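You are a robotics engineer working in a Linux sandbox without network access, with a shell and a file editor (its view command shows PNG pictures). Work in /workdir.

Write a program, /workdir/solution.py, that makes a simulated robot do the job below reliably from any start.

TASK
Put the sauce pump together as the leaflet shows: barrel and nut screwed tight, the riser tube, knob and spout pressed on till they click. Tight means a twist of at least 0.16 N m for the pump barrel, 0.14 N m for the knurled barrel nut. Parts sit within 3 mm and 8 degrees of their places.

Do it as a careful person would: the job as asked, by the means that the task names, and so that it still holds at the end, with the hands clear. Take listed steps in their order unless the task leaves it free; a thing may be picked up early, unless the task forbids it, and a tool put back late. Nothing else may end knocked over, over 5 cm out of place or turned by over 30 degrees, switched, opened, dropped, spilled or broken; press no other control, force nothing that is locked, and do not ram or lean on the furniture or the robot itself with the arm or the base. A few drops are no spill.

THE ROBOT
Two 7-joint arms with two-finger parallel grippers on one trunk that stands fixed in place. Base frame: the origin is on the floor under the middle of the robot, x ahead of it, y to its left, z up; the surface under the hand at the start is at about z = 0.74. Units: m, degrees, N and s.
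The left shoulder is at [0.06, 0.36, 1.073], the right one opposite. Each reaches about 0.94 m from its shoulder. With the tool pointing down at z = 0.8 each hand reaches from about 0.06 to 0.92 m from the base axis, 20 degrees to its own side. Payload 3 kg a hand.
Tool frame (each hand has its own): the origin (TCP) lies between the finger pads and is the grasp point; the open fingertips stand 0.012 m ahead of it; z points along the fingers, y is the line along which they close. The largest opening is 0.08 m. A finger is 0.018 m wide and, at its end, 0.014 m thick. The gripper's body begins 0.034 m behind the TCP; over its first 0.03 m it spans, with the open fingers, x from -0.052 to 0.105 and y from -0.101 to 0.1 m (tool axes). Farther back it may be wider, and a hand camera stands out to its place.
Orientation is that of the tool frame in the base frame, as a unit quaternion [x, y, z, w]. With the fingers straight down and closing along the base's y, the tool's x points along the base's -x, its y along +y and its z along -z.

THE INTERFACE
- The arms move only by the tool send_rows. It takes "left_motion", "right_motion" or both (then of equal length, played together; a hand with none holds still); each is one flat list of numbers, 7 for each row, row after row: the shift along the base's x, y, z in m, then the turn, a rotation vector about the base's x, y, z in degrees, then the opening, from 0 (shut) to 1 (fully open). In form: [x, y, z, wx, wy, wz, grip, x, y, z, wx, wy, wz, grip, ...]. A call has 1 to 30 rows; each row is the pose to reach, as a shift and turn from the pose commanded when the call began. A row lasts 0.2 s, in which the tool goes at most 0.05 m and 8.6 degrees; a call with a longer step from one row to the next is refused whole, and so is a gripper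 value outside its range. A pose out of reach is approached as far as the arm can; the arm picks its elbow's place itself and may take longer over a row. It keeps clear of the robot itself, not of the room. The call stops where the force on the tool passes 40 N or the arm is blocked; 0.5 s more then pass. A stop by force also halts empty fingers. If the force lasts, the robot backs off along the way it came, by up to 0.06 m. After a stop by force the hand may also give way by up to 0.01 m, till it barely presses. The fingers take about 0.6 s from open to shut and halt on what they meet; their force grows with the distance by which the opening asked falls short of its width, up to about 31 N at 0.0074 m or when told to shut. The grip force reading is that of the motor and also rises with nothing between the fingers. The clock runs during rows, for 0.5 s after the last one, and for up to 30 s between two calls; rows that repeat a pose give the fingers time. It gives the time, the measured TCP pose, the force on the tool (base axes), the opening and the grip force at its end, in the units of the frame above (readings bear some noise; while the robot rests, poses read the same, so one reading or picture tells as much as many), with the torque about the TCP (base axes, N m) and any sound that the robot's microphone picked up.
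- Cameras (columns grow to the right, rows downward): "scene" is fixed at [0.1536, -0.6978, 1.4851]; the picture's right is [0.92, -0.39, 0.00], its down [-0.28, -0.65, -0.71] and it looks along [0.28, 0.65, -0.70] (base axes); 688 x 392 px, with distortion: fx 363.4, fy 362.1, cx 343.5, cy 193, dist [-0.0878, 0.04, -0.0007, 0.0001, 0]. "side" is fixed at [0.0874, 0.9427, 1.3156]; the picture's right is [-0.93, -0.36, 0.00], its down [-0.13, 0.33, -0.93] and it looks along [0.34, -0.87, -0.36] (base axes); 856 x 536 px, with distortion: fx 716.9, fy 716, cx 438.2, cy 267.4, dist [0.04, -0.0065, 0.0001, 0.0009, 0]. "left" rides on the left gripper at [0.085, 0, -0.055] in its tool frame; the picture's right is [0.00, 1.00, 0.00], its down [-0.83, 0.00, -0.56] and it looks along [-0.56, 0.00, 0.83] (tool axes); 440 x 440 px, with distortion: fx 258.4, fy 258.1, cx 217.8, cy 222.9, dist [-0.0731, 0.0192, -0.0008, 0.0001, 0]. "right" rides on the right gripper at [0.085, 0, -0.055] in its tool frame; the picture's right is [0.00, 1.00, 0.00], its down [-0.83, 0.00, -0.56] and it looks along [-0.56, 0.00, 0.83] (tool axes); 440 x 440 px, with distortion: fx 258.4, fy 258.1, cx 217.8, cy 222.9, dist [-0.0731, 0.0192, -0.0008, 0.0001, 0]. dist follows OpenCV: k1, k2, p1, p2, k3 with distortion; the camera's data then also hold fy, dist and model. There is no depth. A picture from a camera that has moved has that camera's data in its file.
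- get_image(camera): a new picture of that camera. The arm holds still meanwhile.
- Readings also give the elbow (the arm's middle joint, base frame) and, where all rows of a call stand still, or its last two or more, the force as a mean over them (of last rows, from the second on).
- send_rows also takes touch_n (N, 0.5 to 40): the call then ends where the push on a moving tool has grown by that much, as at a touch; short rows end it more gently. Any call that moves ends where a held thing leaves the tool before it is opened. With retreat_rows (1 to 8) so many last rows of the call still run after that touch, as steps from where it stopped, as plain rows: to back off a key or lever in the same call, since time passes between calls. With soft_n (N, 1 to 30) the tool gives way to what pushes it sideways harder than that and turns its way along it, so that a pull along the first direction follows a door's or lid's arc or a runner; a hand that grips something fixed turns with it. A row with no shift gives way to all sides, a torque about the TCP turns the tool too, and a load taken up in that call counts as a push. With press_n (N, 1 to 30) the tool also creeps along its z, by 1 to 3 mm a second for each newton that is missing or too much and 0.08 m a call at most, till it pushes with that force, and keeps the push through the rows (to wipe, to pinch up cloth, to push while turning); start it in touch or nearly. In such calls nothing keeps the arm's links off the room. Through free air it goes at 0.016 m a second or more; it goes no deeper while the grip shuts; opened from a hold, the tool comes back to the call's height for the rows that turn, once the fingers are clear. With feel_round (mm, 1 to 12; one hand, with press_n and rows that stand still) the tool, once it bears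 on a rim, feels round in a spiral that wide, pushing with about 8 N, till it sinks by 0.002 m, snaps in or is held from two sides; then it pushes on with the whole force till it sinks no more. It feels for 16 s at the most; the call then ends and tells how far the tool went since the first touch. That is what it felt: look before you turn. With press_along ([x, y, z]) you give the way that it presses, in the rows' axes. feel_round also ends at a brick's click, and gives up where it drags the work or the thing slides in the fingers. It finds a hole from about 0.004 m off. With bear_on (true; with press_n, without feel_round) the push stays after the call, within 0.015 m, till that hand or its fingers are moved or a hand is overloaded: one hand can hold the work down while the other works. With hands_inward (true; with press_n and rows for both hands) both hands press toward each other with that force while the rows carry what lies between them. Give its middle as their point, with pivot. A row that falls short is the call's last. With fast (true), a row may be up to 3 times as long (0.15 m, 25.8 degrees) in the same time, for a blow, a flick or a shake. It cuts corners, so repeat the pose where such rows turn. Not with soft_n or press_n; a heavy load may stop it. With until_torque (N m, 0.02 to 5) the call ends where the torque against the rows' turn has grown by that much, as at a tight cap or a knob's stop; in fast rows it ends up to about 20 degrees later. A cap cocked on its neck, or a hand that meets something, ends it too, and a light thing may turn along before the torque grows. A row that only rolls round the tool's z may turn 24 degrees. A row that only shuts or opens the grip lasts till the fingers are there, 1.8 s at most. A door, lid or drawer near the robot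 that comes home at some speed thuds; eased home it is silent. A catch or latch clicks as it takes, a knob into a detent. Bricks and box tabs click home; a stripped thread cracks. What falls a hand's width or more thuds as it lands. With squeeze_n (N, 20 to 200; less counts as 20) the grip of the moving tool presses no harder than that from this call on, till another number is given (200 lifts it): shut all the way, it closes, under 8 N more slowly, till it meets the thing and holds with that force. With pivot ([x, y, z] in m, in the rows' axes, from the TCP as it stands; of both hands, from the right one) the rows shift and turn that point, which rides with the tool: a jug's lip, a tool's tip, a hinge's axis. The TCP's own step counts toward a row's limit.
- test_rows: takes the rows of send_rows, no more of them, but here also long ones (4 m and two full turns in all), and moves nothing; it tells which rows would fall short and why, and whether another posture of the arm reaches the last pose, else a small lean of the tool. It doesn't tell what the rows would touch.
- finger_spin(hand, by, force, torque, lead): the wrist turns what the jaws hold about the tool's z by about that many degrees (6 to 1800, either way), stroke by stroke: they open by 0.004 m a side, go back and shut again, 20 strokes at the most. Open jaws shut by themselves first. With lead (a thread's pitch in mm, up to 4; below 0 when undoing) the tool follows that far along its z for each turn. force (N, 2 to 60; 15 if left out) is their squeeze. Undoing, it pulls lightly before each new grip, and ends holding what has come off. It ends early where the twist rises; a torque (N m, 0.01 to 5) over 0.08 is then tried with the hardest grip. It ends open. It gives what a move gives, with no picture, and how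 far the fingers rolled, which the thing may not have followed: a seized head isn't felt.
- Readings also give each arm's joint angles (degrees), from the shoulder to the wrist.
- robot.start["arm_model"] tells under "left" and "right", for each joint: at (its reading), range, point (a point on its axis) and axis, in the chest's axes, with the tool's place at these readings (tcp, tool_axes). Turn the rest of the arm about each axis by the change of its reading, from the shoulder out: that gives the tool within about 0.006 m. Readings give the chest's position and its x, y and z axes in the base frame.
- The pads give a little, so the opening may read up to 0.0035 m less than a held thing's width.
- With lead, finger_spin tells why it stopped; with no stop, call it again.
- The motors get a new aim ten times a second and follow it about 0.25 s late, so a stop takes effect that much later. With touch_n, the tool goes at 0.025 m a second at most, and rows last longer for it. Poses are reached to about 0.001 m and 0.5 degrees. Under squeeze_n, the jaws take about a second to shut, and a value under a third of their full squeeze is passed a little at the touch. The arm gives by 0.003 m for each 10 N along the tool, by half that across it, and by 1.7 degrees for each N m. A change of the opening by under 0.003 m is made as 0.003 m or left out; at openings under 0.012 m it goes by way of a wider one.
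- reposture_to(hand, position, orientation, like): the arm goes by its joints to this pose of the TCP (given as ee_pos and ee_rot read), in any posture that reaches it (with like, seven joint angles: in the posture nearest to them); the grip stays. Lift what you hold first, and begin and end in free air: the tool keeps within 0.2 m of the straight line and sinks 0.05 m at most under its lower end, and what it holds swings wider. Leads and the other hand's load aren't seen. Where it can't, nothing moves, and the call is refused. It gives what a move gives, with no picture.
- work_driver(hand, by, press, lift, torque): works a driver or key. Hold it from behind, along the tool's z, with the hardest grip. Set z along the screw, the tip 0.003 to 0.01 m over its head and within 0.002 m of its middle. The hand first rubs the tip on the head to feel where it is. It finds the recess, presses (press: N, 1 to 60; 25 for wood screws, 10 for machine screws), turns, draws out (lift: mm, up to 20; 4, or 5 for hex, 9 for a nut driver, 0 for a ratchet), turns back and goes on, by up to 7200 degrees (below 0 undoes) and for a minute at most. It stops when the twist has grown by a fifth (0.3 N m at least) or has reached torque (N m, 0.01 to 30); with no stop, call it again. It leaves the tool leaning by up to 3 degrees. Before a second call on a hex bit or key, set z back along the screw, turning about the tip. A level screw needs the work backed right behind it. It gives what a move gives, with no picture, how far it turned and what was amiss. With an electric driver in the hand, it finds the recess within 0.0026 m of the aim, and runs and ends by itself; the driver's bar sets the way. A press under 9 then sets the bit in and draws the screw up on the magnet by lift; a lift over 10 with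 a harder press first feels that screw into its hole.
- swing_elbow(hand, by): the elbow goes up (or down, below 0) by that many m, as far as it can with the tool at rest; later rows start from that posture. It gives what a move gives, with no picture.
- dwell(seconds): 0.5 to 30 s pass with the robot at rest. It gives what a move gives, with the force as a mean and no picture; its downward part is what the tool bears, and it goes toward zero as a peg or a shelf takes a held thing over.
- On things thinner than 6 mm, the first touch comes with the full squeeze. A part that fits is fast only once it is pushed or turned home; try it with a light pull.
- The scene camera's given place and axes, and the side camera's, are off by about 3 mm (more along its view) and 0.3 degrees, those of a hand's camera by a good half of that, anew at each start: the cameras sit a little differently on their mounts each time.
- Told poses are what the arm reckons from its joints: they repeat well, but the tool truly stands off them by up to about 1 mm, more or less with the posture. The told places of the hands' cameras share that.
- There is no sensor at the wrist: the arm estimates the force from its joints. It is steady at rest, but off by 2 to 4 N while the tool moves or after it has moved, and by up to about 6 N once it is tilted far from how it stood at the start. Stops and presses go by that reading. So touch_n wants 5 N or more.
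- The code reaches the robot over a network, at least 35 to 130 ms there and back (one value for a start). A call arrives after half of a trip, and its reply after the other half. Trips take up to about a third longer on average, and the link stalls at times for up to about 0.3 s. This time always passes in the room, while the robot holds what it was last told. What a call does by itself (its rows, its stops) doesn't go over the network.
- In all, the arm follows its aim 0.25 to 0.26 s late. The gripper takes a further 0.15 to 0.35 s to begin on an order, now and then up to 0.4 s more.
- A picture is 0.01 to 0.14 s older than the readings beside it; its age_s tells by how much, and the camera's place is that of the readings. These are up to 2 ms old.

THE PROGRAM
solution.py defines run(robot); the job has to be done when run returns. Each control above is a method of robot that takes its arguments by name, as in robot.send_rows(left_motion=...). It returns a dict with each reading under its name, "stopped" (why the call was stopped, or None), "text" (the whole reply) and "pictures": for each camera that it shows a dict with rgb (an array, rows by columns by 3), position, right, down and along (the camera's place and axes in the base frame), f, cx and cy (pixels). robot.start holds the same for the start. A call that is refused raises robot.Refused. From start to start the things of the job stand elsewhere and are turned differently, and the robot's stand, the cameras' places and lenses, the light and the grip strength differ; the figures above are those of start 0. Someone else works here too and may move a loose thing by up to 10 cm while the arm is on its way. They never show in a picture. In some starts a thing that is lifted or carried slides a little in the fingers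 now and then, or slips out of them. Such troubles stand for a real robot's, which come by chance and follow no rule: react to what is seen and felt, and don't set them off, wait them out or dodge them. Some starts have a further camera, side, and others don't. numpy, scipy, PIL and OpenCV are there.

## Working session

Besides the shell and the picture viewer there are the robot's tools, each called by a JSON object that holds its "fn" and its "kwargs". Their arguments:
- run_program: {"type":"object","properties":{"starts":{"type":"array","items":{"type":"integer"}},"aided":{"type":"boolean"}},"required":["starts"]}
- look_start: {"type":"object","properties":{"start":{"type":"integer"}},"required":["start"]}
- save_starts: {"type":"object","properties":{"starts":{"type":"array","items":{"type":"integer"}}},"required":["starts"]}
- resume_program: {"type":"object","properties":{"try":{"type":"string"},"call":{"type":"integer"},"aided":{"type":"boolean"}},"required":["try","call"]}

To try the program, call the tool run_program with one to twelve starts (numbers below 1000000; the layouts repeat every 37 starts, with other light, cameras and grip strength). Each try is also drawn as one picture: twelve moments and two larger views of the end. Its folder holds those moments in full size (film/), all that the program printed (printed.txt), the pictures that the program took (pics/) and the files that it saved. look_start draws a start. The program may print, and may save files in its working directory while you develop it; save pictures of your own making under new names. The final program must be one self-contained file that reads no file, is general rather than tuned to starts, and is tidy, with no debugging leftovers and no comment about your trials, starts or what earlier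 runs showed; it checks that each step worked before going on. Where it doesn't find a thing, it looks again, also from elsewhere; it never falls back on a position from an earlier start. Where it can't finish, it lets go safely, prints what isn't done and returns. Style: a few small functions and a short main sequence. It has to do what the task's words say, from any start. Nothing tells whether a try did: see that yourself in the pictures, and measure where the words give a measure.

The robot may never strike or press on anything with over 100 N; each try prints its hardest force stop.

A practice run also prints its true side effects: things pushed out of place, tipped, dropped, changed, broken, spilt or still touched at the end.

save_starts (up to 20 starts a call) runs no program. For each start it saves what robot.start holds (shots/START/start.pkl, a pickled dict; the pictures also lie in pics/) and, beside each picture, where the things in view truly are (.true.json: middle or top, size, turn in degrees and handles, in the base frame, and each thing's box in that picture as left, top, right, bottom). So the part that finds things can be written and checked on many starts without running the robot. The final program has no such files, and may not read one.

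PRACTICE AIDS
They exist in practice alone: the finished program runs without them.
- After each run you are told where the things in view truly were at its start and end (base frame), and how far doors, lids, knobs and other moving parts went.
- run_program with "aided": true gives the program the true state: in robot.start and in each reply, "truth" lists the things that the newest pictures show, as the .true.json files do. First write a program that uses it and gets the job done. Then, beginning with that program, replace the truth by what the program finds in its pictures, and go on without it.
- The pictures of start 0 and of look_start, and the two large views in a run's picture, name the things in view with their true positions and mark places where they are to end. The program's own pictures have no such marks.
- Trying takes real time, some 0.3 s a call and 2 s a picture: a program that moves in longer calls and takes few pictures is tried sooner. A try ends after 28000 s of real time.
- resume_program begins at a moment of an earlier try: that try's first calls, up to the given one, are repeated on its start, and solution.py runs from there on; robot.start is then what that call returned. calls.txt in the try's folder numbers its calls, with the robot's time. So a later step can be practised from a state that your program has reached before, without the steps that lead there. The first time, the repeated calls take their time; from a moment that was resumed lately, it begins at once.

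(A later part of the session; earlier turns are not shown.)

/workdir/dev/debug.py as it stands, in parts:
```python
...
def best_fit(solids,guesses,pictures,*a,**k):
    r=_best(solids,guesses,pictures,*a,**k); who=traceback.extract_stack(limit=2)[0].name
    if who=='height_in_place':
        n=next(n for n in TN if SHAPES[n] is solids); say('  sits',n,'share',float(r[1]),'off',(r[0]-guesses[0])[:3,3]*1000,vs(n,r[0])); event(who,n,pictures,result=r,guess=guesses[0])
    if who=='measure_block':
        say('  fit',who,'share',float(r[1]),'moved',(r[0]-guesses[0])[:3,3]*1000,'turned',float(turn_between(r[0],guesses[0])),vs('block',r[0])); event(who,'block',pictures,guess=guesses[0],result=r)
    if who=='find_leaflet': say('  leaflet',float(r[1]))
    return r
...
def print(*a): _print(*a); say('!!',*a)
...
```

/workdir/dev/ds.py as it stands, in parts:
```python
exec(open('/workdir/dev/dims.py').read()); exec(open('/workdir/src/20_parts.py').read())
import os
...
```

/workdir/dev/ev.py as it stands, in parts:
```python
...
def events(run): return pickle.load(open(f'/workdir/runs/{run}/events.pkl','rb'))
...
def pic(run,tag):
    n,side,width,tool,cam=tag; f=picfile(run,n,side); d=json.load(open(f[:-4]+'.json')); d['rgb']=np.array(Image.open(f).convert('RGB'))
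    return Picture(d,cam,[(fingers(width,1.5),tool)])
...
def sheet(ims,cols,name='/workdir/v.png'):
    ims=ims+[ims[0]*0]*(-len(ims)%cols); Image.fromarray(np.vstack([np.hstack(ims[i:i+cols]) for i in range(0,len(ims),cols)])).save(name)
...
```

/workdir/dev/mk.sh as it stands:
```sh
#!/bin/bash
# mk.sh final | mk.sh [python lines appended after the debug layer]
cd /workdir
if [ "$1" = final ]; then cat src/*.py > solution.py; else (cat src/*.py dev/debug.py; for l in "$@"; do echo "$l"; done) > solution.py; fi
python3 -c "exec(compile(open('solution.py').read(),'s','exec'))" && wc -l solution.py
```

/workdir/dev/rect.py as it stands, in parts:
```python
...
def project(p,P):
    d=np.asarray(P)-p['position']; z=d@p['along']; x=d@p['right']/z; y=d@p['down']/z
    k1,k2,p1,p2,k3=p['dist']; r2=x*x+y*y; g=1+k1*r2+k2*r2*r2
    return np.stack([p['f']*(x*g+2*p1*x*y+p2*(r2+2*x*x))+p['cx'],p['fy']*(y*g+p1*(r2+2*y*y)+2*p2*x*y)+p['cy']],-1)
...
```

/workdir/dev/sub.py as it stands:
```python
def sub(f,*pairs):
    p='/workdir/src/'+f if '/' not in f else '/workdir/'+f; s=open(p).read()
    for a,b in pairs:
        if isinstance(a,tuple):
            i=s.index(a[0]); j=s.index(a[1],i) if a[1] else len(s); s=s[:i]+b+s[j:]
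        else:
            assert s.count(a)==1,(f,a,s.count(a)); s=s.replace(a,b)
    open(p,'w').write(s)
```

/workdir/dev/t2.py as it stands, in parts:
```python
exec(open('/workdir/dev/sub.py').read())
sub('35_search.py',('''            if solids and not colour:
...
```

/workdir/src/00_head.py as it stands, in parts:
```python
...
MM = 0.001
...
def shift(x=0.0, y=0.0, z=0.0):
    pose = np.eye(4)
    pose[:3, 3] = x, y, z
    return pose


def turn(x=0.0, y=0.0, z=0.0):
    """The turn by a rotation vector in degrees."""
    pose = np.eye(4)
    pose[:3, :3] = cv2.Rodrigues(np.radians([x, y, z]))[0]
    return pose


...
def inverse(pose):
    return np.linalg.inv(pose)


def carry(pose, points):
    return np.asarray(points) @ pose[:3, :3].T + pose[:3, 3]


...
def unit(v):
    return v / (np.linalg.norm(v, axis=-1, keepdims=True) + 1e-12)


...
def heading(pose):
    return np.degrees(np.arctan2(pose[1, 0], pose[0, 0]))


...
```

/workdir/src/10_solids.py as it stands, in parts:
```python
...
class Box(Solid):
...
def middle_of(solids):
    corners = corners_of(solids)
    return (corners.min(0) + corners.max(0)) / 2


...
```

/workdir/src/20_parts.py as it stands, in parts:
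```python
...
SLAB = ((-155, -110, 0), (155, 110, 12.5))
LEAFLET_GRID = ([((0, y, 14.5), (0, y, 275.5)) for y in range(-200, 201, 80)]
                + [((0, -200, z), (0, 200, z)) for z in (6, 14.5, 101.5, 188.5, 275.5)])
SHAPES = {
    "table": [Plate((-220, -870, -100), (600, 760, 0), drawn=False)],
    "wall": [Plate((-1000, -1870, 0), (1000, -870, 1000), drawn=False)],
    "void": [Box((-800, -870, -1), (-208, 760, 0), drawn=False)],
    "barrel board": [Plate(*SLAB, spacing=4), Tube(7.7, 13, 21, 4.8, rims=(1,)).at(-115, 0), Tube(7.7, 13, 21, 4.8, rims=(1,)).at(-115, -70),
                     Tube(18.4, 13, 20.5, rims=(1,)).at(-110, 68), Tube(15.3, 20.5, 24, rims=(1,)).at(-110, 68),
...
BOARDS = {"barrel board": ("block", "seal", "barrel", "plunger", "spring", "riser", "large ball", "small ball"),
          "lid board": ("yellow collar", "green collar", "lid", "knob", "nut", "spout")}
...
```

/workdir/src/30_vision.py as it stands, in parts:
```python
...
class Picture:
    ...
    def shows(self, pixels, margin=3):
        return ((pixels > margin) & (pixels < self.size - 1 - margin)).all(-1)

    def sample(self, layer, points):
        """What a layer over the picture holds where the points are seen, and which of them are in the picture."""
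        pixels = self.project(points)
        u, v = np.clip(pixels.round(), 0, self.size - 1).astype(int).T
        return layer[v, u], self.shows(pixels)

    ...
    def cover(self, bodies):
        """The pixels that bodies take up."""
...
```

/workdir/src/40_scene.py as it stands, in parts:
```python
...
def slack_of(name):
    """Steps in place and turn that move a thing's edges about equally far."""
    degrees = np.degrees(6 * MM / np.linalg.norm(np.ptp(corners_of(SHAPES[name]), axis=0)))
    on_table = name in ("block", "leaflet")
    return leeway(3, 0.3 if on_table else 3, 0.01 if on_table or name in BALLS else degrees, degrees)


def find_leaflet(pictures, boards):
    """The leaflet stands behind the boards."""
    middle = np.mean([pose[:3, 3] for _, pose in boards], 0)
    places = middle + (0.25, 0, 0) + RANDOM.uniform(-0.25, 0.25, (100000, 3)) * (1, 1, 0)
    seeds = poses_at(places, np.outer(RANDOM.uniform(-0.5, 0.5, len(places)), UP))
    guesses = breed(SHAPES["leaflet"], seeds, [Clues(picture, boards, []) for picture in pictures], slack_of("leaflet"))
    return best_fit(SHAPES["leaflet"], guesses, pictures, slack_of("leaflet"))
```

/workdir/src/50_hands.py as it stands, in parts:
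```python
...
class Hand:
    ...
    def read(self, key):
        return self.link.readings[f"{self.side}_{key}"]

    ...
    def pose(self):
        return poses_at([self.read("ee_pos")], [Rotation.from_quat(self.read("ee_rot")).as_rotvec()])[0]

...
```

```bash
cd /workdir; ls -d runs/042_* runs/043_* runs/030_* | tr '\n' ' '; python3 - <<'E'
exec(open('/workdir/dev/ev.py').read())
ims=[]
for run in sorted(glob.glob('runs/042_*')+glob.glob('runs/043_*'))[::3]:
    run=os.path.basename(run); ev=events(run)
    e=next(e for e in ev if 'leaflet' in e['poses'])
    L=e['poses']['leaflet']@turn(y=30)
    ys,zs=np.meshgrid(np.linspace(0.21,-0.21,630),np.linspace(0.308,0,462))
    pts=carry(L,np.c_[0*ys.ravel(),ys.ravel(),zs.ravel()])
    best=np.zeros((462*630,3)); bq=np.zeros(462*630)
    tags=[t for e in ev[:16] for t in e['pics']]
    for tag in {t[0]:t for t in tags}.values():
        p=pic(run,tag); px=p.project(pts); ok=p.shows(px)&(carry(inverse(p.pose),pts)[:,2]>0.05)
        d=p.pose[:3,3]-pts; q=ok*abs(unit(d)@L[:3,0])/np.linalg.norm(d,axis=1)
        m=p.sample(p.cover(p.blockers),pts)[0]; q=q*(m==0)
        col=cv2.remap(p.image,px[:,0].reshape(462,630).astype(np.float32),px[:,1].reshape(462,630).astype(np.float32),cv2.INTER_CUBIC).reshape(-1,3)
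        best[q>bq]=col[q>bq]; bq=np.maximum(q,bq)
    ims.append(best.reshape(462,630,3).clip(0,255).astype(np.uint8))
sheet(ims[:6],3)
E
```

```text
runs/030_start17 runs/030_start28 runs/030_start4 runs/030_start8 runs/042_start115 runs/042_start116 runs/042_start119 runs/042_start128 runs/042_start132 runs/042_start133 runs/042_start134 runs/042_start135 runs/042_start136 runs/042_start137 runs/043_start138 runs/043_start139 runs/043_start140 runs/043_start141 runs/043_start142 runs/043_start143 runs/043_start144 runs/043_start145 runs/043_start146 runs/043_start147 
```

View /workdir/v.png

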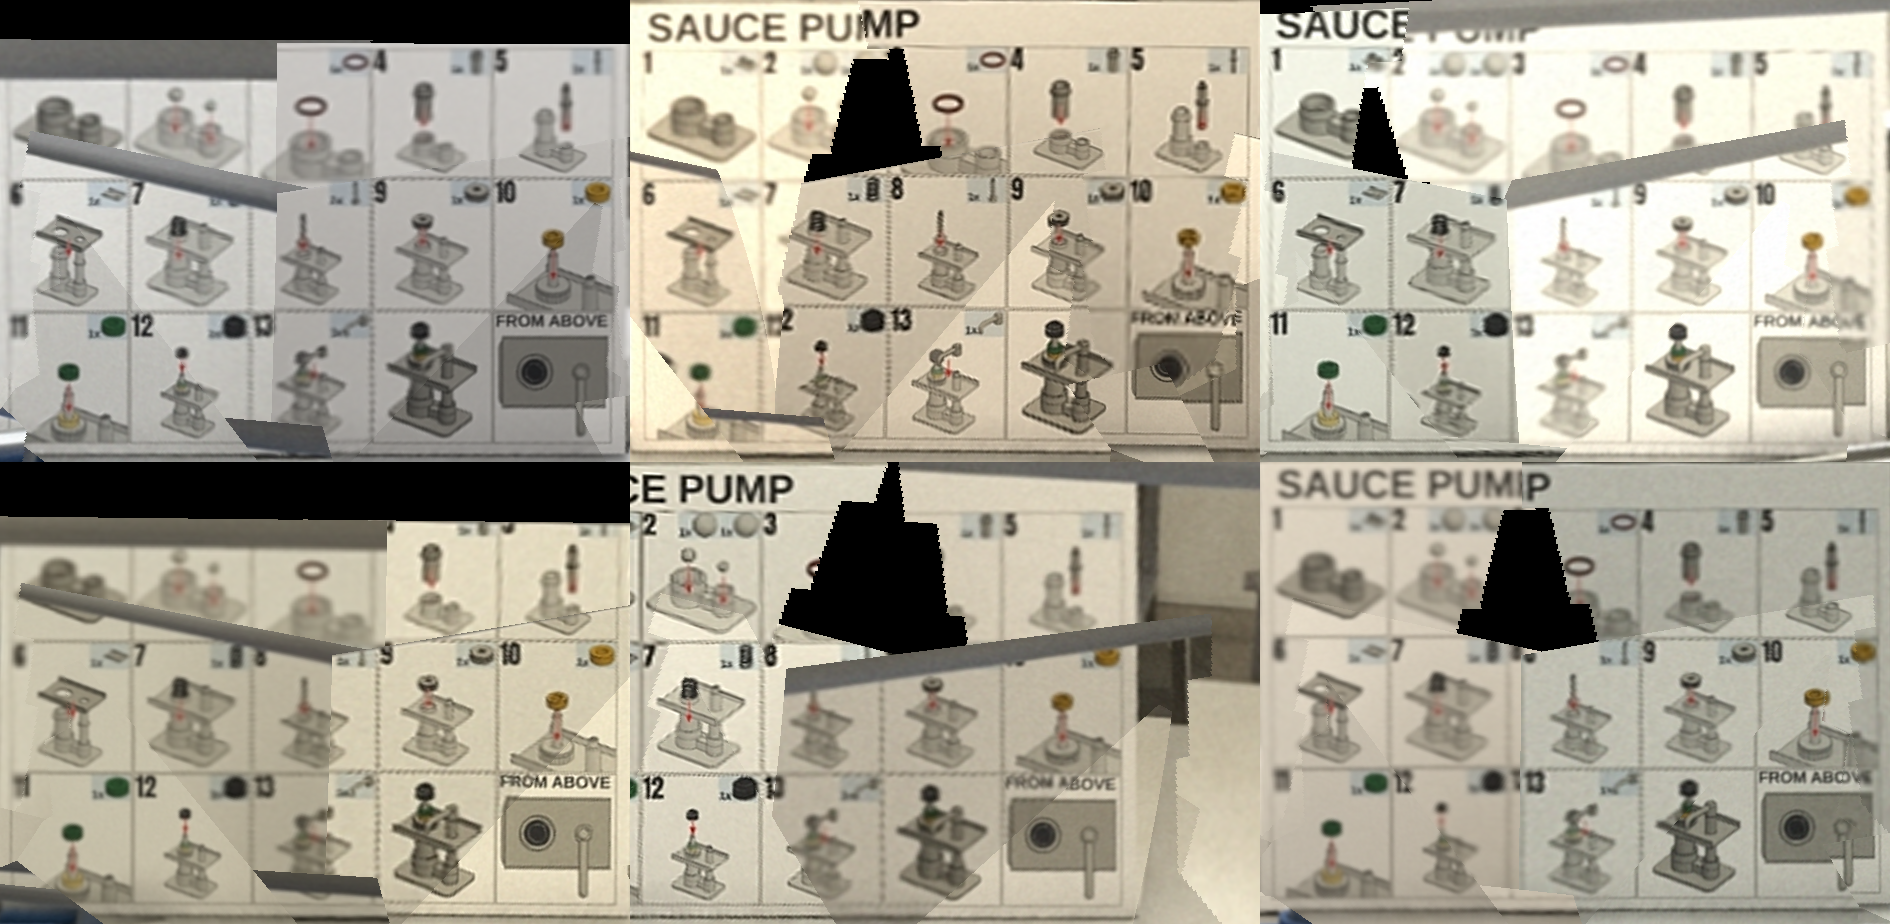

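```bash
cd /workdir; python3 - <<'E'
exec(open('/workdir/dev/ev.py').read())
for run in sorted(glob.glob('runs/04[2367]_*')):
    run=os.path.basename(run); ev=events(run)
    e=next((e for e in ev if 'leaflet' in e['poses']),None)
    if e is None: print(run,'none'); continue
    ts=[t for e in ev for t in e['truth'] if 'leaflet' in t['name']]
    c=carry(e['poses']['leaflet'],middle_of(SHAPES['print']))
    print(run,((c-ts[0]['centre'])*1000).round() if ts else {t['name'] for t in e['truth']}, round(heading(e['poses']['leaflet'])), ts[0]['yaw'] if ts else '')
E
```

```text
042_start115 [-15.  -2.   9.] 1 -90.0
042_start116 [-15.  -2.  10.] 0 -90.0
042_start119 [-17.  -1.  11.] 2 -88.0
042_start128 [-17.  -1.   9.] 2 -88.0
042_start132 [-17.  -5.   9.] 1 -90.0
042_start133 [-21.  -4.   9.] 6 -84.0
042_start134 [-16.  -1.   9.] -9 -99.0
042_start135 [-16.  -4.   9.] 5 -85.0
042_start136 [-17.  -5.  10.] 6 -84.0
042_start137 [-17.  -0.  10.] 2 -88.0
043_start138 [-16.  -5.   9.] 7 -84.0
043_start139 [-18.   3.   9.] 1 -90.0
043_start140 [ -0. -85.  10.] 10 -80.0
043_start141 [-16.  -1.  10.] 1 -90.0
043_start142 [-20.   1.   9.] 1 -90.0
043_start143 [-21.  -0.   9.] -1 -90.0
043_start144 [-19.   3.  10.] 2 -89.0
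043_start145 [-14.  -4.  10.] -2 -92.0
043_start146 [-16.  -3.  10.] -1 -91.0
043_start147 [-17.  -4.   9.] 6 -84.0
046_start132 [-18.  -5.  10.] 1 -90.0
046_start133 [-20.  -4.   9.] 7 -84.0
046_start135 [-15.  -4.   9.] 5 -85.0
046_start136 [-17.  -5.   9.] 6 -84.0
046_start138 [-16.  -5.   9.] 7 -84.0
046_start139 [-18.   3.   9.] 1 -90.0
046_start140 [-14.  -6.  10.] 10 -80.0
046_start141 [-16.  -1.  10.] 1 -90.0
047_start114 [-21.  -1.   9.] -2 -92.0
047_start115 [-15.  -2.   9.] 1 -90.0
047_start117 [-16.  -3.   9.] -2 -92.0
047_start120 [-16.  -3.  10.] 0 -90.0
047_start128 [-17.  -1.  10.] 2 -88.0
047_start142 [-19.  -2.   8.] -1 -90.0
047_start143 [-17.  -0.  10.] 0 -90.0
047_start144 [-17.  -1.   9.] 1 -89.0
```

```bash
cd /workdir; python3 - <<'E'
exec(open('dev/sub.py').read())
sub('src/40_scene.py',('''    """The leaflet stands behind the boards."""''','''    """The leaflet stands behind the boards. Its grid also fits a column to either side, so that is tried too."""'''),
('''    return best_fit(SHAPES["leaflet"], guesses, pictures, slack_of("leaflet"))''','''    guesses = [guess @ shift(y=columns * LEAFLET_COLUMN * MM) for guess in guesses for columns in (0, 1, -1)]
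    return best_fit(SHAPES["leaflet"], guesses, pictures, slack_of("leaflet"))'''))
sub('src/20_parts.py',('''LEAFLET_GRID = ([((0, y, 14.5), (0, y, 275.5)) for y in range(-200, 201, 80)]''','''LEAFLET_COLUMN = 80
LEAFLET_GRID = ([((0, y, 14.5), (0, y, 275.5)) for y in range(-200, 201, LEAFLET_COLUMN)]'''))
E
python3 - <<'E'
import time
exec(open('/workdir/dev/ev.py').read())
for run in ['043_start140']*3+[os.path.basename(r) for r in sorted(glob.glob('runs/04[23]_*'))]:
    ev=events(run)
    fs=[e for e in ev if e['kind']=='find']
    a=next(e for e in fs if e['name']=='block'); b=next(e for e in fs if e['name']=='yellow collar')
    ps=[pic(run,t) for t in a['pics'][:-2]+b['pics'][:-2]]
    t0=time.time()
    L,s=find_leaflet(ps,[([Box(*SLAB)],a['poses'][bd]) for bd in BOARDS])
    ts=[t for e in ev for t in e['truth'] if 'leaflet' in t['name']]
    print(run,len(ps),((carry(L,middle_of(SHAPES['print']))-ts[0]['centre'])*1000).round(),round(s,2),round(time.time()-t0,1))
E
```

```text
043_start140 6 [-14.  -6.  10.] 0.64 3.2
043_start140 6 [-14.  -6.  10.] 0.63 3.4
043_start140 6 [-14.  -6.  10.] 0.63 3.2
042_start115 6 [-14.  -2.   9.] 0.6 3.3
042_start116 6 [-15.  -2.  10.] 0.62 3.2
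042_start119 6 [-17.  -1.  11.] 0.58 3.5
042_start128 6 [-17.  -1.  10.] 0.59 3.3
042_start132 6 [-17.  -5.   9.] 0.51 3.5
042_start133 6 [-20.  -4.   9.] 0.61 3.4
042_start134 6 [-16.  -1.   9.] 0.56 3.3
042_start135 6 [-15.  -4.   9.] 0.57 3.4
042_start136 6 [-17.  -5.  10.] 0.54 3.2
042_start137 6 [-17.  -0.  10.] 0.57 3.6
043_start138 6 [-16.  -5.   9.] 0.57 3.1
043_start139 6 [-17.   3.   9.] 0.56 2.9
043_start140 6 [-14.  -6.  10.] 0.63 3.1
043_start141 6 [-17.  -1.  10.] 0.63 3.1
043_start142 6 [-20.   0.   9.] 0.58 2.2
043_start143 6 [-17.   0.  10.] 0.59 2.6
043_start144 6 [-17.  -1.   8.] 0.59 2.4
043_start145 6 [-14.  -4.  10.] 0.58 3.2
043_start146 6 [-16.  -3.  10.] 0.61 3.0
043_start147 6 [-17.  -4.   9.] 0.63 3.1
```

```bash
cd /workdir; dev/mk.sh final; grep -n "truth\|open(\|pickle\|import os" solution.py; python3 -m pyflakes solution.py 2>&1 | head; cp solution.py old/final_048.py
```

```text
1821 solution.py
python3.13: No module named pyflakes
```

{"fn": "run_program", "kwargs": {"starts": [200,201,202,203,204,205,206,207,208,209]}}

```text
start 200: the program ran to its end; ended at 1193 s after 531 calls; force stops 0; side effects: none; picture: runs/048_start200/film.png
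truly, at the start (base frame, m): valve block middle [0.657, -0.115, 0.764], turned -95.0 degrees; large valve ball middle [0.59, 0.115, 0.771], turned -90.0 degrees; small valve ball middle [0.59, 0.045, 0.767], turned -90.0 degrees; barrel seal middle [0.595, 0.183, 0.764], turned -90.0 degrees; pump lid middle [0.805, -0.325, 0.772], turned -90.0 degrees; return spring middle [0.708, 0.096, 0.78], turned 54.0 degrees; plunger middle [0.521, 0.203, 0.794], turned 80.0 degrees; portion collar middle [0.528, -0.319, 0.746], turned -156.0 degrees; portion collar middle [0.682, -0.338, 0.759], turned -115.0 degrees; pump barrel middle [0.805, 0.175, 0.798], turned -90.0 degrees; riser tube middle [0.862, 0.079, 0.767], turned 62.0 degrees; knurled barrel nut middle [0.695, -0.26, 0.762], turned -90.0 degrees; plunger knob middle [0.581, -0.245, 0.765], turned 5.0 degrees; sauce spout middle [0.66, -0.473, 0.749], turned 159.0 degrees; lid board middle [0.705, -0.325, 0.752], turned -90.0 degrees; barrel board middle [0.705, 0.115, 0.757], turned -90.0 degrees
truly, at the end (base frame, m): valve block middle [0.656, -0.115, 0.764], turned -96.0 degrees; large valve ball middle [0.658, -0.092, 0.757], turned -125.0 degrees; small valve ball middle [0.652, -0.156, 0.76], turned -80.0 degrees; barrel seal middle [0.658, -0.091, 0.773], turned -129.0 degrees; pump lid middle [0.656, -0.12, 0.857], turned -96.0 degrees; return spring middle [0.658, -0.091, 0.797], turned 90.0 degrees; plunger middle [0.659, -0.092, 0.879], turned 18.0 degrees; portion collar middle [0.658, -0.092, 0.878], turned -57.0 degrees; portion collar middle [0.659, -0.092, 0.89], turned -110.0 degrees; pump barrel middle [0.658, -0.092, 0.821], turned -104.0 degrees; riser tube middle [0.651, -0.157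, 0.839], turned -12.0 degrees; knurled barrel nut middle [0.658, -0.092, 0.863], turned -147.0 degrees; plunger knob middle [0.659, -0.092, 0.935], turned 70.0 degrees; sauce spout middle [0.612, -0.152, 0.914], turned -97.0 degrees
The pump is assembled.

start 201: the program ran to its end; ended at 1303 s after 621 calls; force stops 0; side effects: none; picture: runs/048_start201/film.png
truly, at the start (base frame, m): valve block middle [0.652, -0.063, 0.764], turned -102.0 degrees; large valve ball middle [0.54, 0.165, 0.771], turned -90.0 degrees; small valve ball middle [0.54, 0.095, 0.767], turned -90.0 degrees; barrel seal middle [0.545, 0.233, 0.764], turned -90.0 degrees; pump lid middle [0.755, -0.275, 0.772], turned -90.0 degrees; return spring middle [0.527, 0.308, 0.767], turned -104.0 degrees; plunger middle [0.598, 0.134, 0.807], turned 84.0 degrees; portion collar middle [0.668, -0.3, 0.759], turned -163.0 degrees; portion collar middle [0.578, -0.295, 0.759], turned -85.0 degrees; pump barrel middle [0.755, 0.225, 0.798], turned -90.0 degrees; riser tube middle [0.755, 0.115, 0.821], turned -90.0 degrees; knurled barrel nut middle [0.645, -0.21, 0.762], turned -90.0 degrees; plunger knob middle [0.531, -0.212, 0.765], turned -123.0 degrees; sauce spout middle [0.606, -0.399, 0.756], turned -73.0 degrees; lid board middle [0.655, -0.275, 0.752], turned -90.0 degrees; barrel board middle [0.655, 0.165, 0.757], turned -90.0 degrees
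truly, at the end (base frame, m): valve block middle [0.653, -0.063, 0.764], turned -102.0 degrees; large valve ball middle [0.658, -0.039, 0.757], turned -72.0 degrees; small valve ball middle [0.644, -0.104, 0.76], turned -105.0 degrees; barrel seal middle [0.658, -0.039, 0.773], turned -128.0 degrees; pump lid middle [0.653, -0.067, 0.857], turned -102.0 degrees; return spring middle [0.658, -0.038, 0.797], turned -95.0 degrees; plunger middle [0.658, -0.039, 0.879], turned 50.0 degrees; portion collar middle [0.658, -0.039, 0.878], turned 162.0 degrees; portion collar middle [0.658, -0.039, 0.89], turned -98.0 degrees; pump barrel middle [0.658, -0.039, 0.821], turned -72.0 degrees; riser tube middle [0.644, -0.104, 0.839], turned -85.0 degrees; knurled barrel nut middle [0.658, -0.039, 0.863], turned -86.0 degrees; plunger knob middle [0.658, -0.039, 0.935], turned -121.0 degrees; sauce spout middle [0.605, -0.096, 0.914], turned -101.0 degrees
Trying again: the left hand did not get through: out of reach.
Trying again: the spout can't be set in as it is held.
Trying again: the spout left the left hand.
The pump is assembled.

start 202: the program ran to its end; ended at 1233 s after 549 calls; force stops 1, the hardest at 40 N; side effects: none; picture: runs/048_start202/film.png
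truly, at the start (base frame, m): valve block middle [0.517, 0.008, 0.764], turned -83.0 degrees; large valve ball middle [0.431, 0.231, 0.771], turned -93.0 degrees; small valve ball middle [0.428, 0.161, 0.767], turned -93.0 degrees; barrel seal middle [0.439, 0.299, 0.764], turned -93.0 degrees; pump lid middle [0.646, -0.226, 0.772], turned -90.0 degrees; return spring middle [0.561, 0.193, 0.78], turned -10.0 degrees; plunger middle [0.434, 0.36, 0.794], turned 140.0 degrees; portion collar middle [0.511, -0.235, 0.759], turned -90.0 degrees; portion collar middle [0.423, -0.252, 0.759], turned 87.0 degrees; pump barrel middle [0.649, 0.281, 0.798], turned -93.0 degrees; riser tube middle [0.643, 0.171, 0.821], turned -93.0 degrees; knurled barrel nut middle [0.537, -0.16, 0.762], turned -90.0 degrees; plunger knob middle [0.442, -0.159, 0.765], turned -90.0 degrees; sauce spout middle [0.554, -0.373, 0.754], turned 52.0 degrees; barrel board middle [0.546, 0.226, 0.757], turned -93.0 degrees; sauce pump leaflet middle [0.836, -0.099, 0.873], turned -88.0 degrees
truly, at the end (base frame, m): valve block middle [0.516, 0.01, 0.764], turned -86.0 degrees; large valve ball middle [0.514, 0.034, 0.757], turned -118.0 degrees; small valve ball middle [0.52, -0.032, 0.76], turned -130.0 degrees; barrel seal middle [0.515, 0.033, 0.773], turned -47.0 degrees; pump lid middle [0.517, 0.005, 0.857], turned -86.0 degrees; return spring middle [0.515, 0.033, 0.797], turned -5.0 degrees; plunger middle [0.514, 0.033, 0.879], turned 148.0 degrees; portion collar middle [0.515, 0.033, 0.878], turned -112.0 degrees; portion collar middle [0.515, 0.033, 0.89], turned 68.0 degrees; pump barrel middle [0.515, 0.033, 0.821], turned -124.0 degrees; riser tube middle [0.52, -0.032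, 0.839], turned -102.0 degrees; knurled barrel nut middle [0.515, 0.033, 0.863], turned -93.0 degrees; plunger knob middle [0.514, 0.033, 0.935], turned -96.0 degrees; sauce spout middle [0.48, -0.035, 0.914], turned -87.0 degrees; barrel board middle [0.545, 0.225, 0.757], turned -93.0 degrees; lid board middle [0.546, -0.225, 0.752], turned -90.0 degrees
Trying again: the seal left the left hand.
Trying again: the yellow collar is not where it was.
The pump is assembled.

start 203: the program ran to its end; ended at 1116 s after 511 calls; force stops 0; side effects: none; picture: runs/048_start203/film.png
truly, at the start (base frame, m): valve block middle [0.517, -0.051, 0.764], turned -98.0 degrees; large valve ball middle [0.44, 0.165, 0.771], turned -90.0 degrees; small valve ball middle [0.44, 0.095, 0.767], turned -90.0 degrees; barrel seal middle [0.445, 0.233, 0.764], turned -90.0 degrees; pump lid middle [0.67, -0.282, 0.772], turned -92.0 degrees; return spring middle [0.535, 0.115, 0.78], turned -90.0 degrees; plunger middle [0.376, 0.168, 0.794], turned 66.0 degrees; portion collar middle [0.567, -0.272, 0.759], turned 78.0 degrees; portion collar middle [0.409, -0.285, 0.755], turned 19.0 degrees; pump barrel middle [0.655, 0.225, 0.798], turned -90.0 degrees; riser tube middle [0.655, 0.115, 0.821], turned -90.0 degrees; knurled barrel nut middle [0.563, -0.214, 0.762], turned -92.0 degrees; plunger knob middle [0.487, -0.213, 0.765], turned -175.0 degrees; sauce spout middle [0.443, -0.409, 0.756], turned -34.0 degrees; lid board middle [0.571, -0.279, 0.752], turned -92.0 degrees; barrel board middle [0.555, 0.165, 0.757], turned -90.0 degrees
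truly, at the end (base frame, m): valve block middle [0.516, -0.051, 0.764], turned -98.0 degrees; large valve ball middle [0.519, -0.028, 0.757], turned -135.0 degrees; small valve ball middle [0.511, -0.093, 0.76], turned -172.0 degrees; barrel seal middle [0.519, -0.028, 0.773], turned -66.0 degrees; pump lid middle [0.515, -0.055, 0.857], turned -98.0 degrees; return spring middle [0.519, -0.028, 0.797], turned -66.0 degrees; plunger middle [0.519, -0.028, 0.879], turned 55.0 degrees; portion collar middle [0.519, -0.027, 0.878], turned 87.0 degrees; portion collar middle [0.519, -0.027, 0.89], turned 105.0 degrees; pump barrel middle [0.519, -0.027, 0.821], turned -102.0 degrees; riser tube middle [0.51, -0.093, 0.839], turned -85.0 degrees; knurled barrel nut middle [0.519, -0.027, 0.863], turned -149.0 degrees; plunger knob middle [0.519, -0.028, 0.935], turned -160.0 degrees; sauce spout middle [0.471, -0.088, 0.914], turned -98.0 degrees; lid board middle [0.571, -0.279, 0.752], turned -92.0 degrees
The pump is assembled.

start 204: the program ran to its end; ended at 1218 s after 575 calls; force stops 0; side effects: none; picture: runs/048_start204/film.png
truly, at the start (base frame, m): valve block middle [0.696, -0.107, 0.764], turned -105.0 degrees; large valve ball middle [0.59, 0.115, 0.771], turned -90.0 degrees; small valve ball middle [0.59, 0.045, 0.767], turned -90.0 degrees; barrel seal middle [0.595, 0.183, 0.764], turned -90.0 degrees; pump lid middle [0.805, -0.325, 0.772], turned -90.0 degrees; return spring middle [0.53, 0.177, 0.767], turned -61.0 degrees; plunger middle [0.544, 0.248, 0.794], turned -98.0 degrees; portion collar middle [0.67, -0.335, 0.759], turned -90.0 degrees; portion collar middle [0.558, -0.341, 0.759], turned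 87.0 degrees; pump barrel middle [0.805, 0.175, 0.798], turned -90.0 degrees; riser tube middle [0.805, 0.065, 0.821], turned -90.0 degrees; knurled barrel nut middle [0.695, -0.26, 0.762], turned -90.0 degrees; plunger knob middle [0.628, -0.252, 0.765], turned 60.0 degrees; sauce spout middle [0.679, -0.423, 0.76], turned -55.0 degrees; barrel board middle [0.705, 0.115, 0.757], turned -90.0 degrees; lid board middle [0.705, -0.325, 0.752], turned -90.0 degrees
truly, at the end (base frame, m): valve block middle [0.694, -0.107, 0.764], turned -107.0 degrees; large valve ball middle [0.702, -0.083, 0.757], turned -126.0 degrees; small valve ball middle [0.683, -0.146, 0.76], turned -87.0 degrees; barrel seal middle [0.701, -0.083, 0.773], turned 152.0 degrees; pump lid middle [0.693, -0.111, 0.857], turned -106.0 degrees; return spring middle [0.702, -0.084, 0.797], turned -68.0 degrees; plunger middle [0.701, -0.084, 0.879], turned -88.0 degrees; portion collar middle [0.701, -0.084, 0.878], turned -93.0 degrees; portion collar middle [0.701, -0.084, 0.89], turned 57.0 degrees; pump barrel middle [0.701, -0.084, 0.821], turned -90.0 degrees; riser tube middle [0.682, -0.147, 0.839], turned -100.0 degrees; knurled barrel nut middle [0.701, -0.084, 0.863], turned -149.0 degrees; plunger knob middle [0.701, -0.084, 0.935], turned 77.0 degrees; sauce spout middle [0.644, -0.135, 0.914], turned -107.0 degrees
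The pump is assembled.

start 205: the program ran to its end; ended at 1205 s after 577 calls; force stops 0; side effects: none; picture: runs/048_start205/film.png
truly, at the start (base frame, m): valve block middle [0.644, -0.002, 0.764], turned -81.0 degrees; large valve ball middle [0.534, 0.215, 0.771], turned -90.0 degrees; small valve ball middle [0.534, 0.145, 0.767], turned -90.0 degrees; barrel seal middle [0.539, 0.283, 0.764], turned -90.0 degrees; pump lid middle [0.755, -0.225, 0.772], turned -90.0 degrees; return spring middle [0.527, 0.374, 0.756], turned 178.0 degrees; plunger middle [0.639, 0.198, 0.807], turned -85.0 degrees; portion collar middle [0.66, -0.207, 0.759], turned -104.0 degrees; portion collar middle [0.601, -0.239, 0.759], turned 97.0 degrees; pump barrel middle [0.749, 0.274, 0.798], turned -90.0 degrees; riser tube middle [0.848, 0.149, 0.755], turned 179.0 degrees; knurled barrel nut middle [0.605, -0.148, 0.762], turned 85.0 degrees; plunger knob middle [0.509, -0.169, 0.765], turned -149.0 degrees; sauce spout middle [0.612, -0.395, 0.749], turned 117.0 degrees; barrel board middle [0.649, 0.215, 0.757], turned -90.0 degrees; lid board middle [0.655, -0.225, 0.752], turned -90.0 degrees
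truly, at the end (base frame, m): valve block middle [0.646, -0.001, 0.764], turned -84.0 degrees; large valve ball middle [0.644, 0.023, 0.757], turned -115.0 degrees; small valve ball middle [0.651, -0.042, 0.76], turned -48.0 degrees; barrel seal middle [0.643, 0.023, 0.773], turned -121.0 degrees; pump lid middle [0.647, -0.005, 0.857], turned -83.0 degrees; return spring middle [0.643, 0.023, 0.797], turned -128.0 degrees; plunger middle [0.644, 0.023, 0.879], turned -118.0 degrees; portion collar middle [0.644, 0.023, 0.878], turned -110.0 degrees; portion collar middle [0.644, 0.023, 0.89], turned 77.0 degrees; pump barrel middle [0.644, 0.023, 0.821], turned -89.0 degrees; riser tube middle [0.651, -0.042, 0.839], turned 136.0 degrees; knurled barrel nut middle [0.644, 0.023, 0.863], turned 127.0 degrees; plunger knob middle [0.644, 0.023, 0.935], turned -177.0 degrees; sauce spout middle [0.611, -0.046, 0.914], turned -84.0 degrees
The pump is assembled.

start 206: the program ran to its end; ended at 1077 s after 478 calls; force stops 0; side effects: none; picture: runs/048_start206/film.png
truly, at the start (base frame, m): valve block middle [0.58, -0.046, 0.764], turned -96.0 degrees; large valve ball middle [0.54, 0.165, 0.771], turned -90.0 degrees; small valve ball middle [0.54, 0.095, 0.767], turned -90.0 degrees; barrel seal middle [0.545, 0.233, 0.764], turned -90.0 degrees; pump lid middle [0.752, -0.277, 0.772], turned -90.0 degrees; return spring middle [0.518, 0.316, 0.767], turned 61.0 degrees; plunger middle [0.48, 0.191, 0.794], turned -1.0 degrees; portion collar middle [0.652, -0.28, 0.759], turned 21.0 degrees; portion collar middle [0.592, -0.273, 0.759], turned -61.0 degrees; pump barrel middle [0.755, 0.225, 0.798], turned -90.0 degrees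; riser tube middle [0.755, 0.115, 0.821], turned -90.0 degrees; knurled barrel nut middle [0.642, -0.212, 0.762], turned -90.0 degrees; plunger knob middle [0.511, -0.214, 0.765], turned -89.0 degrees; sauce spout middle [0.595, -0.377, 0.759], turned -158.0 degrees; barrel board middle [0.655, 0.165, 0.757], turned -90.0 degrees; lid board middle [0.652, -0.277, 0.752], turned -90.0 degrees
truly, at the end (base frame, m): valve block middle [0.579, -0.043, 0.764], turned -99.0 degrees; large valve ball middle [0.583, -0.018, 0.757], turned -112.0 degrees; small valve ball middle [0.573, -0.084, 0.76], turned -97.0 degrees; barrel seal middle [0.583, -0.019, 0.773], turned -57.0 degrees; pump lid middle [0.579, -0.047, 0.857], turned -99.0 degrees; return spring middle [0.583, -0.019, 0.797], turned 46.0 degrees; plunger middle [0.584, -0.02, 0.879], turned -30.0 degrees; portion collar middle [0.584, -0.02, 0.878], turned 51.0 degrees; portion collar middle [0.584, -0.02, 0.89], turned -61.0 degrees; pump barrel middle [0.583, -0.019, 0.821], turned -88.0 degrees; riser tube middle [0.573, -0.085, 0.839], turned -102.0 degrees; knurled barrel nut middle [0.583, -0.019, 0.863], turned -122.0 degrees; plunger knob middle [0.584, -0.02, 0.935], turned -113.0 degrees; sauce spout middle [0.533, -0.078, 0.914], turned -100.0 degrees
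The pump is assembled.

start 207: the program ran to its end; ended at 1255 s after 561 calls; force stops 0; side effects: none; picture: runs/048_start207/film.png
truly, at the start (base frame, m): valve block middle [0.563, -0.055, 0.764], turned -89.0 degrees; large valve ball middle [0.44, 0.165, 0.771], turned -90.0 degrees; small valve ball middle [0.44, 0.095, 0.767], turned -90.0 degrees; barrel seal middle [0.445, 0.233, 0.764], turned -90.0 degrees; pump lid middle [0.655, -0.275, 0.772], turned -90.0 degrees; return spring middle [0.562, 0.139, 0.78], turned -106.0 degrees; plunger middle [0.414, 0.302, 0.794], turned -88.0 degrees; portion collar middle [0.52, -0.285, 0.759], turned -90.0 degrees; portion collar middle [0.449, -0.261, 0.759], turned -160.0 degrees; pump barrel middle [0.655, 0.225, 0.798], turned -90.0 degrees; riser tube middle [0.626, 0.129, 0.768], turned 175.0 degrees; knurled barrel nut middle [0.545, -0.21, 0.762], turned -90.0 degrees; plunger knob middle [0.414, -0.2, 0.765], turned 132.0 degrees; sauce spout middle [0.38, -0.336, 0.754], turned 3.0 degrees; lid board middle [0.555, -0.275, 0.752], turned -90.0 degrees; sauce pump leaflet middle [0.858, 0.02, 0.873], turned -84.0 degrees
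truly, at the end (base frame, m): valve block middle [0.561, -0.054, 0.764], turned -89.0 degrees; large valve ball middle [0.561, -0.03, 0.757], turned -124.0 degrees; small valve ball middle [0.563, -0.096, 0.76], turned -57.0 degrees; barrel seal middle [0.56, -0.03, 0.773], turned -71.0 degrees; pump lid middle [0.561, -0.058, 0.857], turned -90.0 degrees; return spring middle [0.56, -0.03, 0.797], turned -62.0 degrees; plunger middle [0.56, -0.03, 0.879], turned -141.0 degrees; portion collar middle [0.561, -0.03, 0.878], turned -62.0 degrees; portion collar middle [0.561, -0.03, 0.89], turned -177.0 degrees; pump barrel middle [0.561, -0.03, 0.821], turned -96.0 degrees; riser tube middle [0.562, -0.096, 0.839], turned 103.0 degrees; knurled barrel nut middle [0.561, -0.03, 0.863], turned -124.0 degrees; plunger knob middle [0.56, -0.03, 0.935], turned 110.0 degrees; sauce spout middle [0.522, -0.096, 0.914], turned -89.0 degrees; lid board middle [0.555, -0.275, 0.752], turned -90.0 degrees
Trying again: the spout left the right hand.
The pump is assembled.

start 208: the program ran to its end; ended at 1112 s after 496 calls; force stops 0; side effects: none; picture: runs/048_start208/film.png
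truly, at the start (base frame, m): valve block middle [0.531, -0.111, 0.764], turned -99.0 degrees; large valve ball middle [0.44, 0.115, 0.771], turned -90.0 degrees; small valve ball middle [0.44, 0.045, 0.767], turned -90.0 degrees; barrel seal middle [0.445, 0.183, 0.764], turned -90.0 degrees; pump lid middle [0.655, -0.325, 0.772], turned -90.0 degrees; return spring middle [0.454, 0.246, 0.767], turned 102.0 degrees; plunger middle [0.586, 0.079, 0.807], turned 165.0 degrees; portion collar middle [0.508, -0.346, 0.759], turned 38.0 degrees; portion collar middle [0.394, -0.311, 0.755], turned 85.0 degrees; pump barrel middle [0.655, 0.175, 0.798], turned -90.0 degrees; riser tube middle [0.655, 0.065, 0.821], turned -90.0 degrees; knurled barrel nut middle [0.556, -0.274, 0.762], turned -88.0 degrees; plunger knob middle [0.427, -0.243, 0.765], turned -98.0 degrees; sauce spout middle [0.491, -0.476, 0.749], turned 7.0 degrees; barrel board middle [0.555, 0.115, 0.757], turned -90.0 degrees; lid board middle [0.555, -0.325, 0.752], turned -90.0 degrees
truly, at the end (base frame, m): valve block middle [0.531, -0.108, 0.764], turned -100.0 degrees; large valve ball middle [0.536, -0.084, 0.757], turned -101.0 degrees; small valve ball middle [0.524, -0.149, 0.76], turned -70.0 degrees; barrel seal middle [0.536, -0.084, 0.773], turned -96.0 degrees; pump lid middle [0.531, -0.113, 0.857], turned -100.0 degrees; return spring middle [0.535, -0.084, 0.797], turned 122.0 degrees; plunger middle [0.535, -0.085, 0.879], turned 127.0 degrees; portion collar middle [0.536, -0.085, 0.878], turned 53.0 degrees; portion collar middle [0.536, -0.085, 0.89], turned -158.0 degrees; pump barrel middle [0.535, -0.085, 0.821], turned -92.0 degrees; riser tube middle [0.524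, -0.15, 0.839], turned -149.0 degrees; knurled barrel nut middle [0.535, -0.085, 0.863], turned -104.0 degrees; plunger knob middle [0.535, -0.085, 0.935], turned -117.0 degrees; sauce spout middle [0.484, -0.142, 0.914], turned -101.0 degrees; lid board middle [0.555, -0.325, 0.752], turned -90.0 degrees
The pump is assembled.

start 209: the program ran to its end; ended at 1238 s after 564 calls; force stops 0; side effects: none; picture: runs/048_start209/film.png
truly, at the start (base frame, m): valve block middle [0.663, -0.006, 0.764], turned -90.0 degrees; large valve ball middle [0.54, 0.215, 0.771], turned -90.0 degrees; small valve ball middle [0.54, 0.145, 0.767], turned -90.0 degrees; barrel seal middle [0.545, 0.283, 0.764], turned -90.0 degrees; pump lid middle [0.755, -0.225, 0.772], turned -90.0 degrees; return spring middle [0.61, 0.176, 0.78], turned -122.0 degrees; plunger middle [0.477, 0.201, 0.794], turned 146.0 degrees; portion collar middle [0.669, -0.227, 0.759], turned 156.0 degrees; portion collar middle [0.571, -0.241, 0.759], turned 60.0 degrees; pump barrel middle [0.755, 0.275, 0.798], turned -90.0 degrees; riser tube middle [0.787, 0.166, 0.768], turned -91.0 degrees; knurled barrel nut middle [0.645, -0.16, 0.762], turned -90.0 degrees; plunger knob middle [0.55, -0.16, 0.765], turned -90.0 degrees; sauce spout middle [0.605, -0.372, 0.749], turned 154.0 degrees; lid board middle [0.655, -0.225, 0.752], turned -90.0 degrees; barrel board middle [0.655, 0.215, 0.757], turned -90.0 degrees
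truly, at the end (base frame, m): valve block middle [0.659, -0.009, 0.764], turned -92.0 degrees; large valve ball middle [0.659, 0.015, 0.757], turned -156.0 degrees; small valve ball middle [0.658, -0.051, 0.76], turned -148.0 degrees; barrel seal middle [0.66, 0.015, 0.773], turned -60.0 degrees; pump lid middle [0.66, -0.013, 0.857], turned -91.0 degrees; return spring middle [0.66, 0.016, 0.797], turned -124.0 degrees; plunger middle [0.66, 0.015, 0.879], turned 162.0 degrees; portion collar middle [0.66, 0.015, 0.878], turned -146.0 degrees; portion collar middle [0.66, 0.015, 0.89], turned 55.0 degrees; pump barrel middle [0.66, 0.015, 0.821], turned -83.0 degrees; riser tube middle [0.658, -0.051, 0.839], turned 86.0 degrees; knurled barrel nut middle [0.66, 0.015, 0.863], turned -118.0 degrees; plunger knob middle [0.66, 0.015, 0.935], turned -45.0 degrees; sauce spout middle [0.618, -0.05, 0.914], turned -91.0 degrees
The pump is assembled.
```

View /workdir/runs/048_start201/film.png

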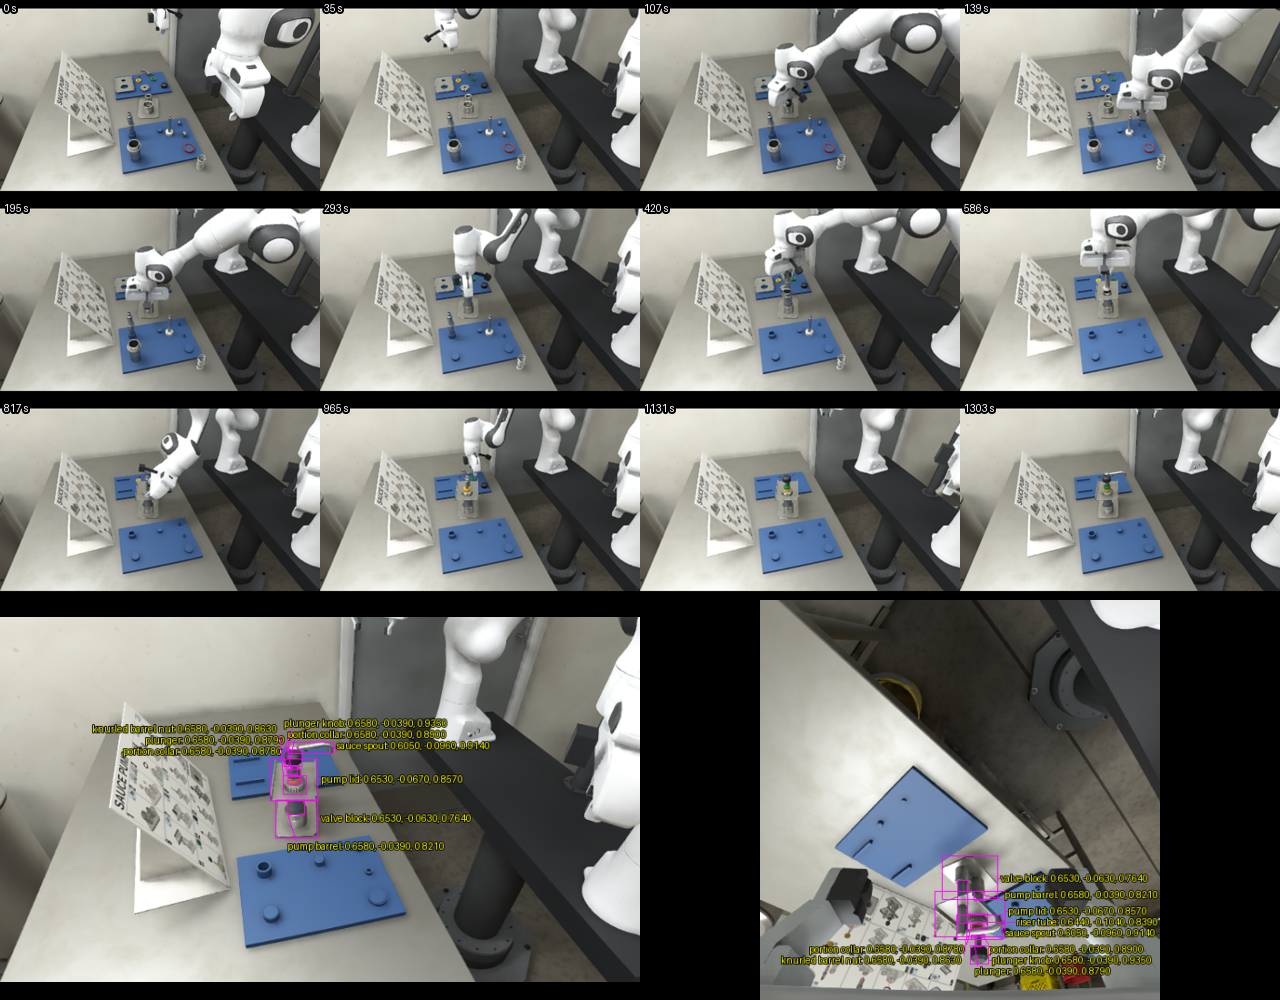

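```bash
cd /workdir; ls runs/048_start201 runs/048_start201/film; tail -150 runs/048_start201/calls.txt | cut -c1-100 | awk '{printf "%s | ", $0} END {print ""}' | cut -c1-5000
```

```text
runs/048_start201:
calls.txt
film
film.png
pics
printed.txt
solution.py

runs/048_start201/film:
00_0s.png
01_35s.png
02_107s.png
03_139s.png
04_195s.png
05_293s.png
06_420s.png
07_586s.png
08_817s.png
09_965s.png
10_1131s.png
11_1303s.png
471 1004.1 s get_image | 472 1009.7 s send_rows | 473 1009.8 s get_image | 474 1015.5 s send_rows | 475 1015.5 s get_image | 476 1026.7 s send_rows | 477 1026.8 s get_image | 478 1027.9 s send_rows | 479 1030.8 s send_rows | 480 1032.5 s send_rows | 481 1034.2 s send_rows | 482 1034.3 s get_image | 483 1036.3 s send_rows | 484 1038.4 s reposture_to | 485 1039.3 s send_rows | 486 1039.4 s get_image | 487 1042.5 s send_rows | 488 1043.5 s send_rows | 489 1046.4 s send_rows | 490 1047.6 s send_rows | 491 1048.5 s send_rows | 492 1049.5 s send_rows | 493 1050.4 s send_rows | 494 1051.4 s send_rows | 495 1052.3 s send_rows | 496 1053.2 s send_rows | 497 1054.2 s send_rows | 498 1055.2 s send_rows | 499 1056.1 s send_rows | 500 1057.0 s send_rows | 501 1058.0 s send_rows | 502 1059.1 s send_rows | 503 1060.3 s send_rows | 504 1062.1 s send_rows | 505 1062.1 s get_image | 506 1068.0 s send_rows | 507 1068.0 s get_image | 508 1073.7 s send_rows | 509 1073.8 s get_image | 510 1087.0 s send_rows | 511 1087.0 s get_image | 512 1088.1 s send_rows | 513 1089.0 s send_rows | 514 1091.8 s send_rows | 515 1093.0 s send_rows | 516 1094.8 s send_rows | 517 1094.8 s get_image | 518 1100.2 s send_rows | 519 1100.2 s get_image | 520 1103.5 s send_rows | 521 1104.6 s send_rows | 522 1104.7 s get_image | 523 1105.7 s send_rows | 524 1106.6 s send_rows | 525 1109.4 s send_rows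 | 526 1110.5 s send_rows | 527 1111.7 s send_rows | 528 1112.8 s send_rows | 529 1115.5 s send_rows | 530 1115.5 s get_image | 531 1118.7 s send_rows | 532 1118.7 s get_image | 533 1122.1 s send_rows | 534 1122.9 s send_rows | 535 1125.6 s reposture_to | 536 1131.4 s send_rows | 537 1132.9 s reposture_to | 538 1133.9 s reposture_to | 539 1137.0 s send_rows | 540 1137.1 s get_image | 541 1140.4 s reposture_to | 542 1140.4 s get_image | 543 1147.8 s send_rows | 544 1152.0 s send_rows | 545 1155.3 s send_rows | 546 1156.4 s send_rows | 547 1157.5 s send_rows | 548 1158.7 s send_rows | 549 1162.3 s send_rows | 550 1165.8 s send_rows | 551 1165.8 s get_image | 552 1171.5 s send_rows | 553 1171.6 s get_image | 554 1184.5 s send_rows | 555 1184.6 s get_image | 556 1185.7 s send_rows | 557 1186.6 s send_rows | 558 1189.4 s send_rows | 559 1190.7 s send_rows | 560 1192.5 s send_rows | 561 1192.5 s get_image | 562 1196.1 s send_rows | 563 1197.7 s dwell | 564 1200.7 s send_rows | 565 1203.8 s send_rows | 566 1203.8 s get_image | 567 1207.1 s reposture_to | 568 1207.2 s get_image | 569 1210.5 s send_rows | 570 1210.5 s get_image | 571 1213.0 s reposture_to | 572 1213.1 s get_image | 573 1226.0 s send_rows | 574 1226.0 s get_image | 575 1227.5 s send_rows | 576 1230.7 s reposture_to | 577 1231.8 s send_rows | 578 1231.8 s get_image | 579 1242.6 s send_rows | 580 1242.7 s get_image | 581 1243.8 s send_rows | 582 1244.7 s send_rows | 583 1247.5 s send_rows | 584 1248.8 s send_rows | 585 1250.6 s send_rows | 586 1250.6 s get_image | 587 1254.7 s send_rows | 588 1254.7 s get_image | 589 1258.7 s reposture_to | 590 1259.8 s send_rows | 591 1259.9 s get_image | 592 1260.9 s send_rows | 593 1261.8 s send_rows | 594 1264.6 s send_rows | 595 1265.8 s send_rows | 596 1266.9 s send_rows | 597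 1268.0 s send_rows | 598 1270.7 s send_rows | 599 1270.7 s get_image | 600 1273.5 s send_rows | 601 1273.6 s get_image | 602 1277.0 s send_rows | 603 1277.9 s send_rows | 604 1280.8 s send_rows | 605 1281.9 s send_rows | 606 1282.9 s send_rows | 607 1283.8 s send_rows | 608 1284.8 s send_rows | 609 1285.7 s send_rows | 610 1286.7 s send_rows | 611 1287.6 s send_rows | 612 1288.6 s send_rows | 613 1289.5 s send_rows | 614 1290.5 s send_rows | 615 1291.4 s send_rows | 616 1292.9 s send_rows | 617 1294.0 s send_rows | 618 1297.7 s send_rows | 619 1297.7 s get_image | 620 1302.9 s reposture_to | 
```

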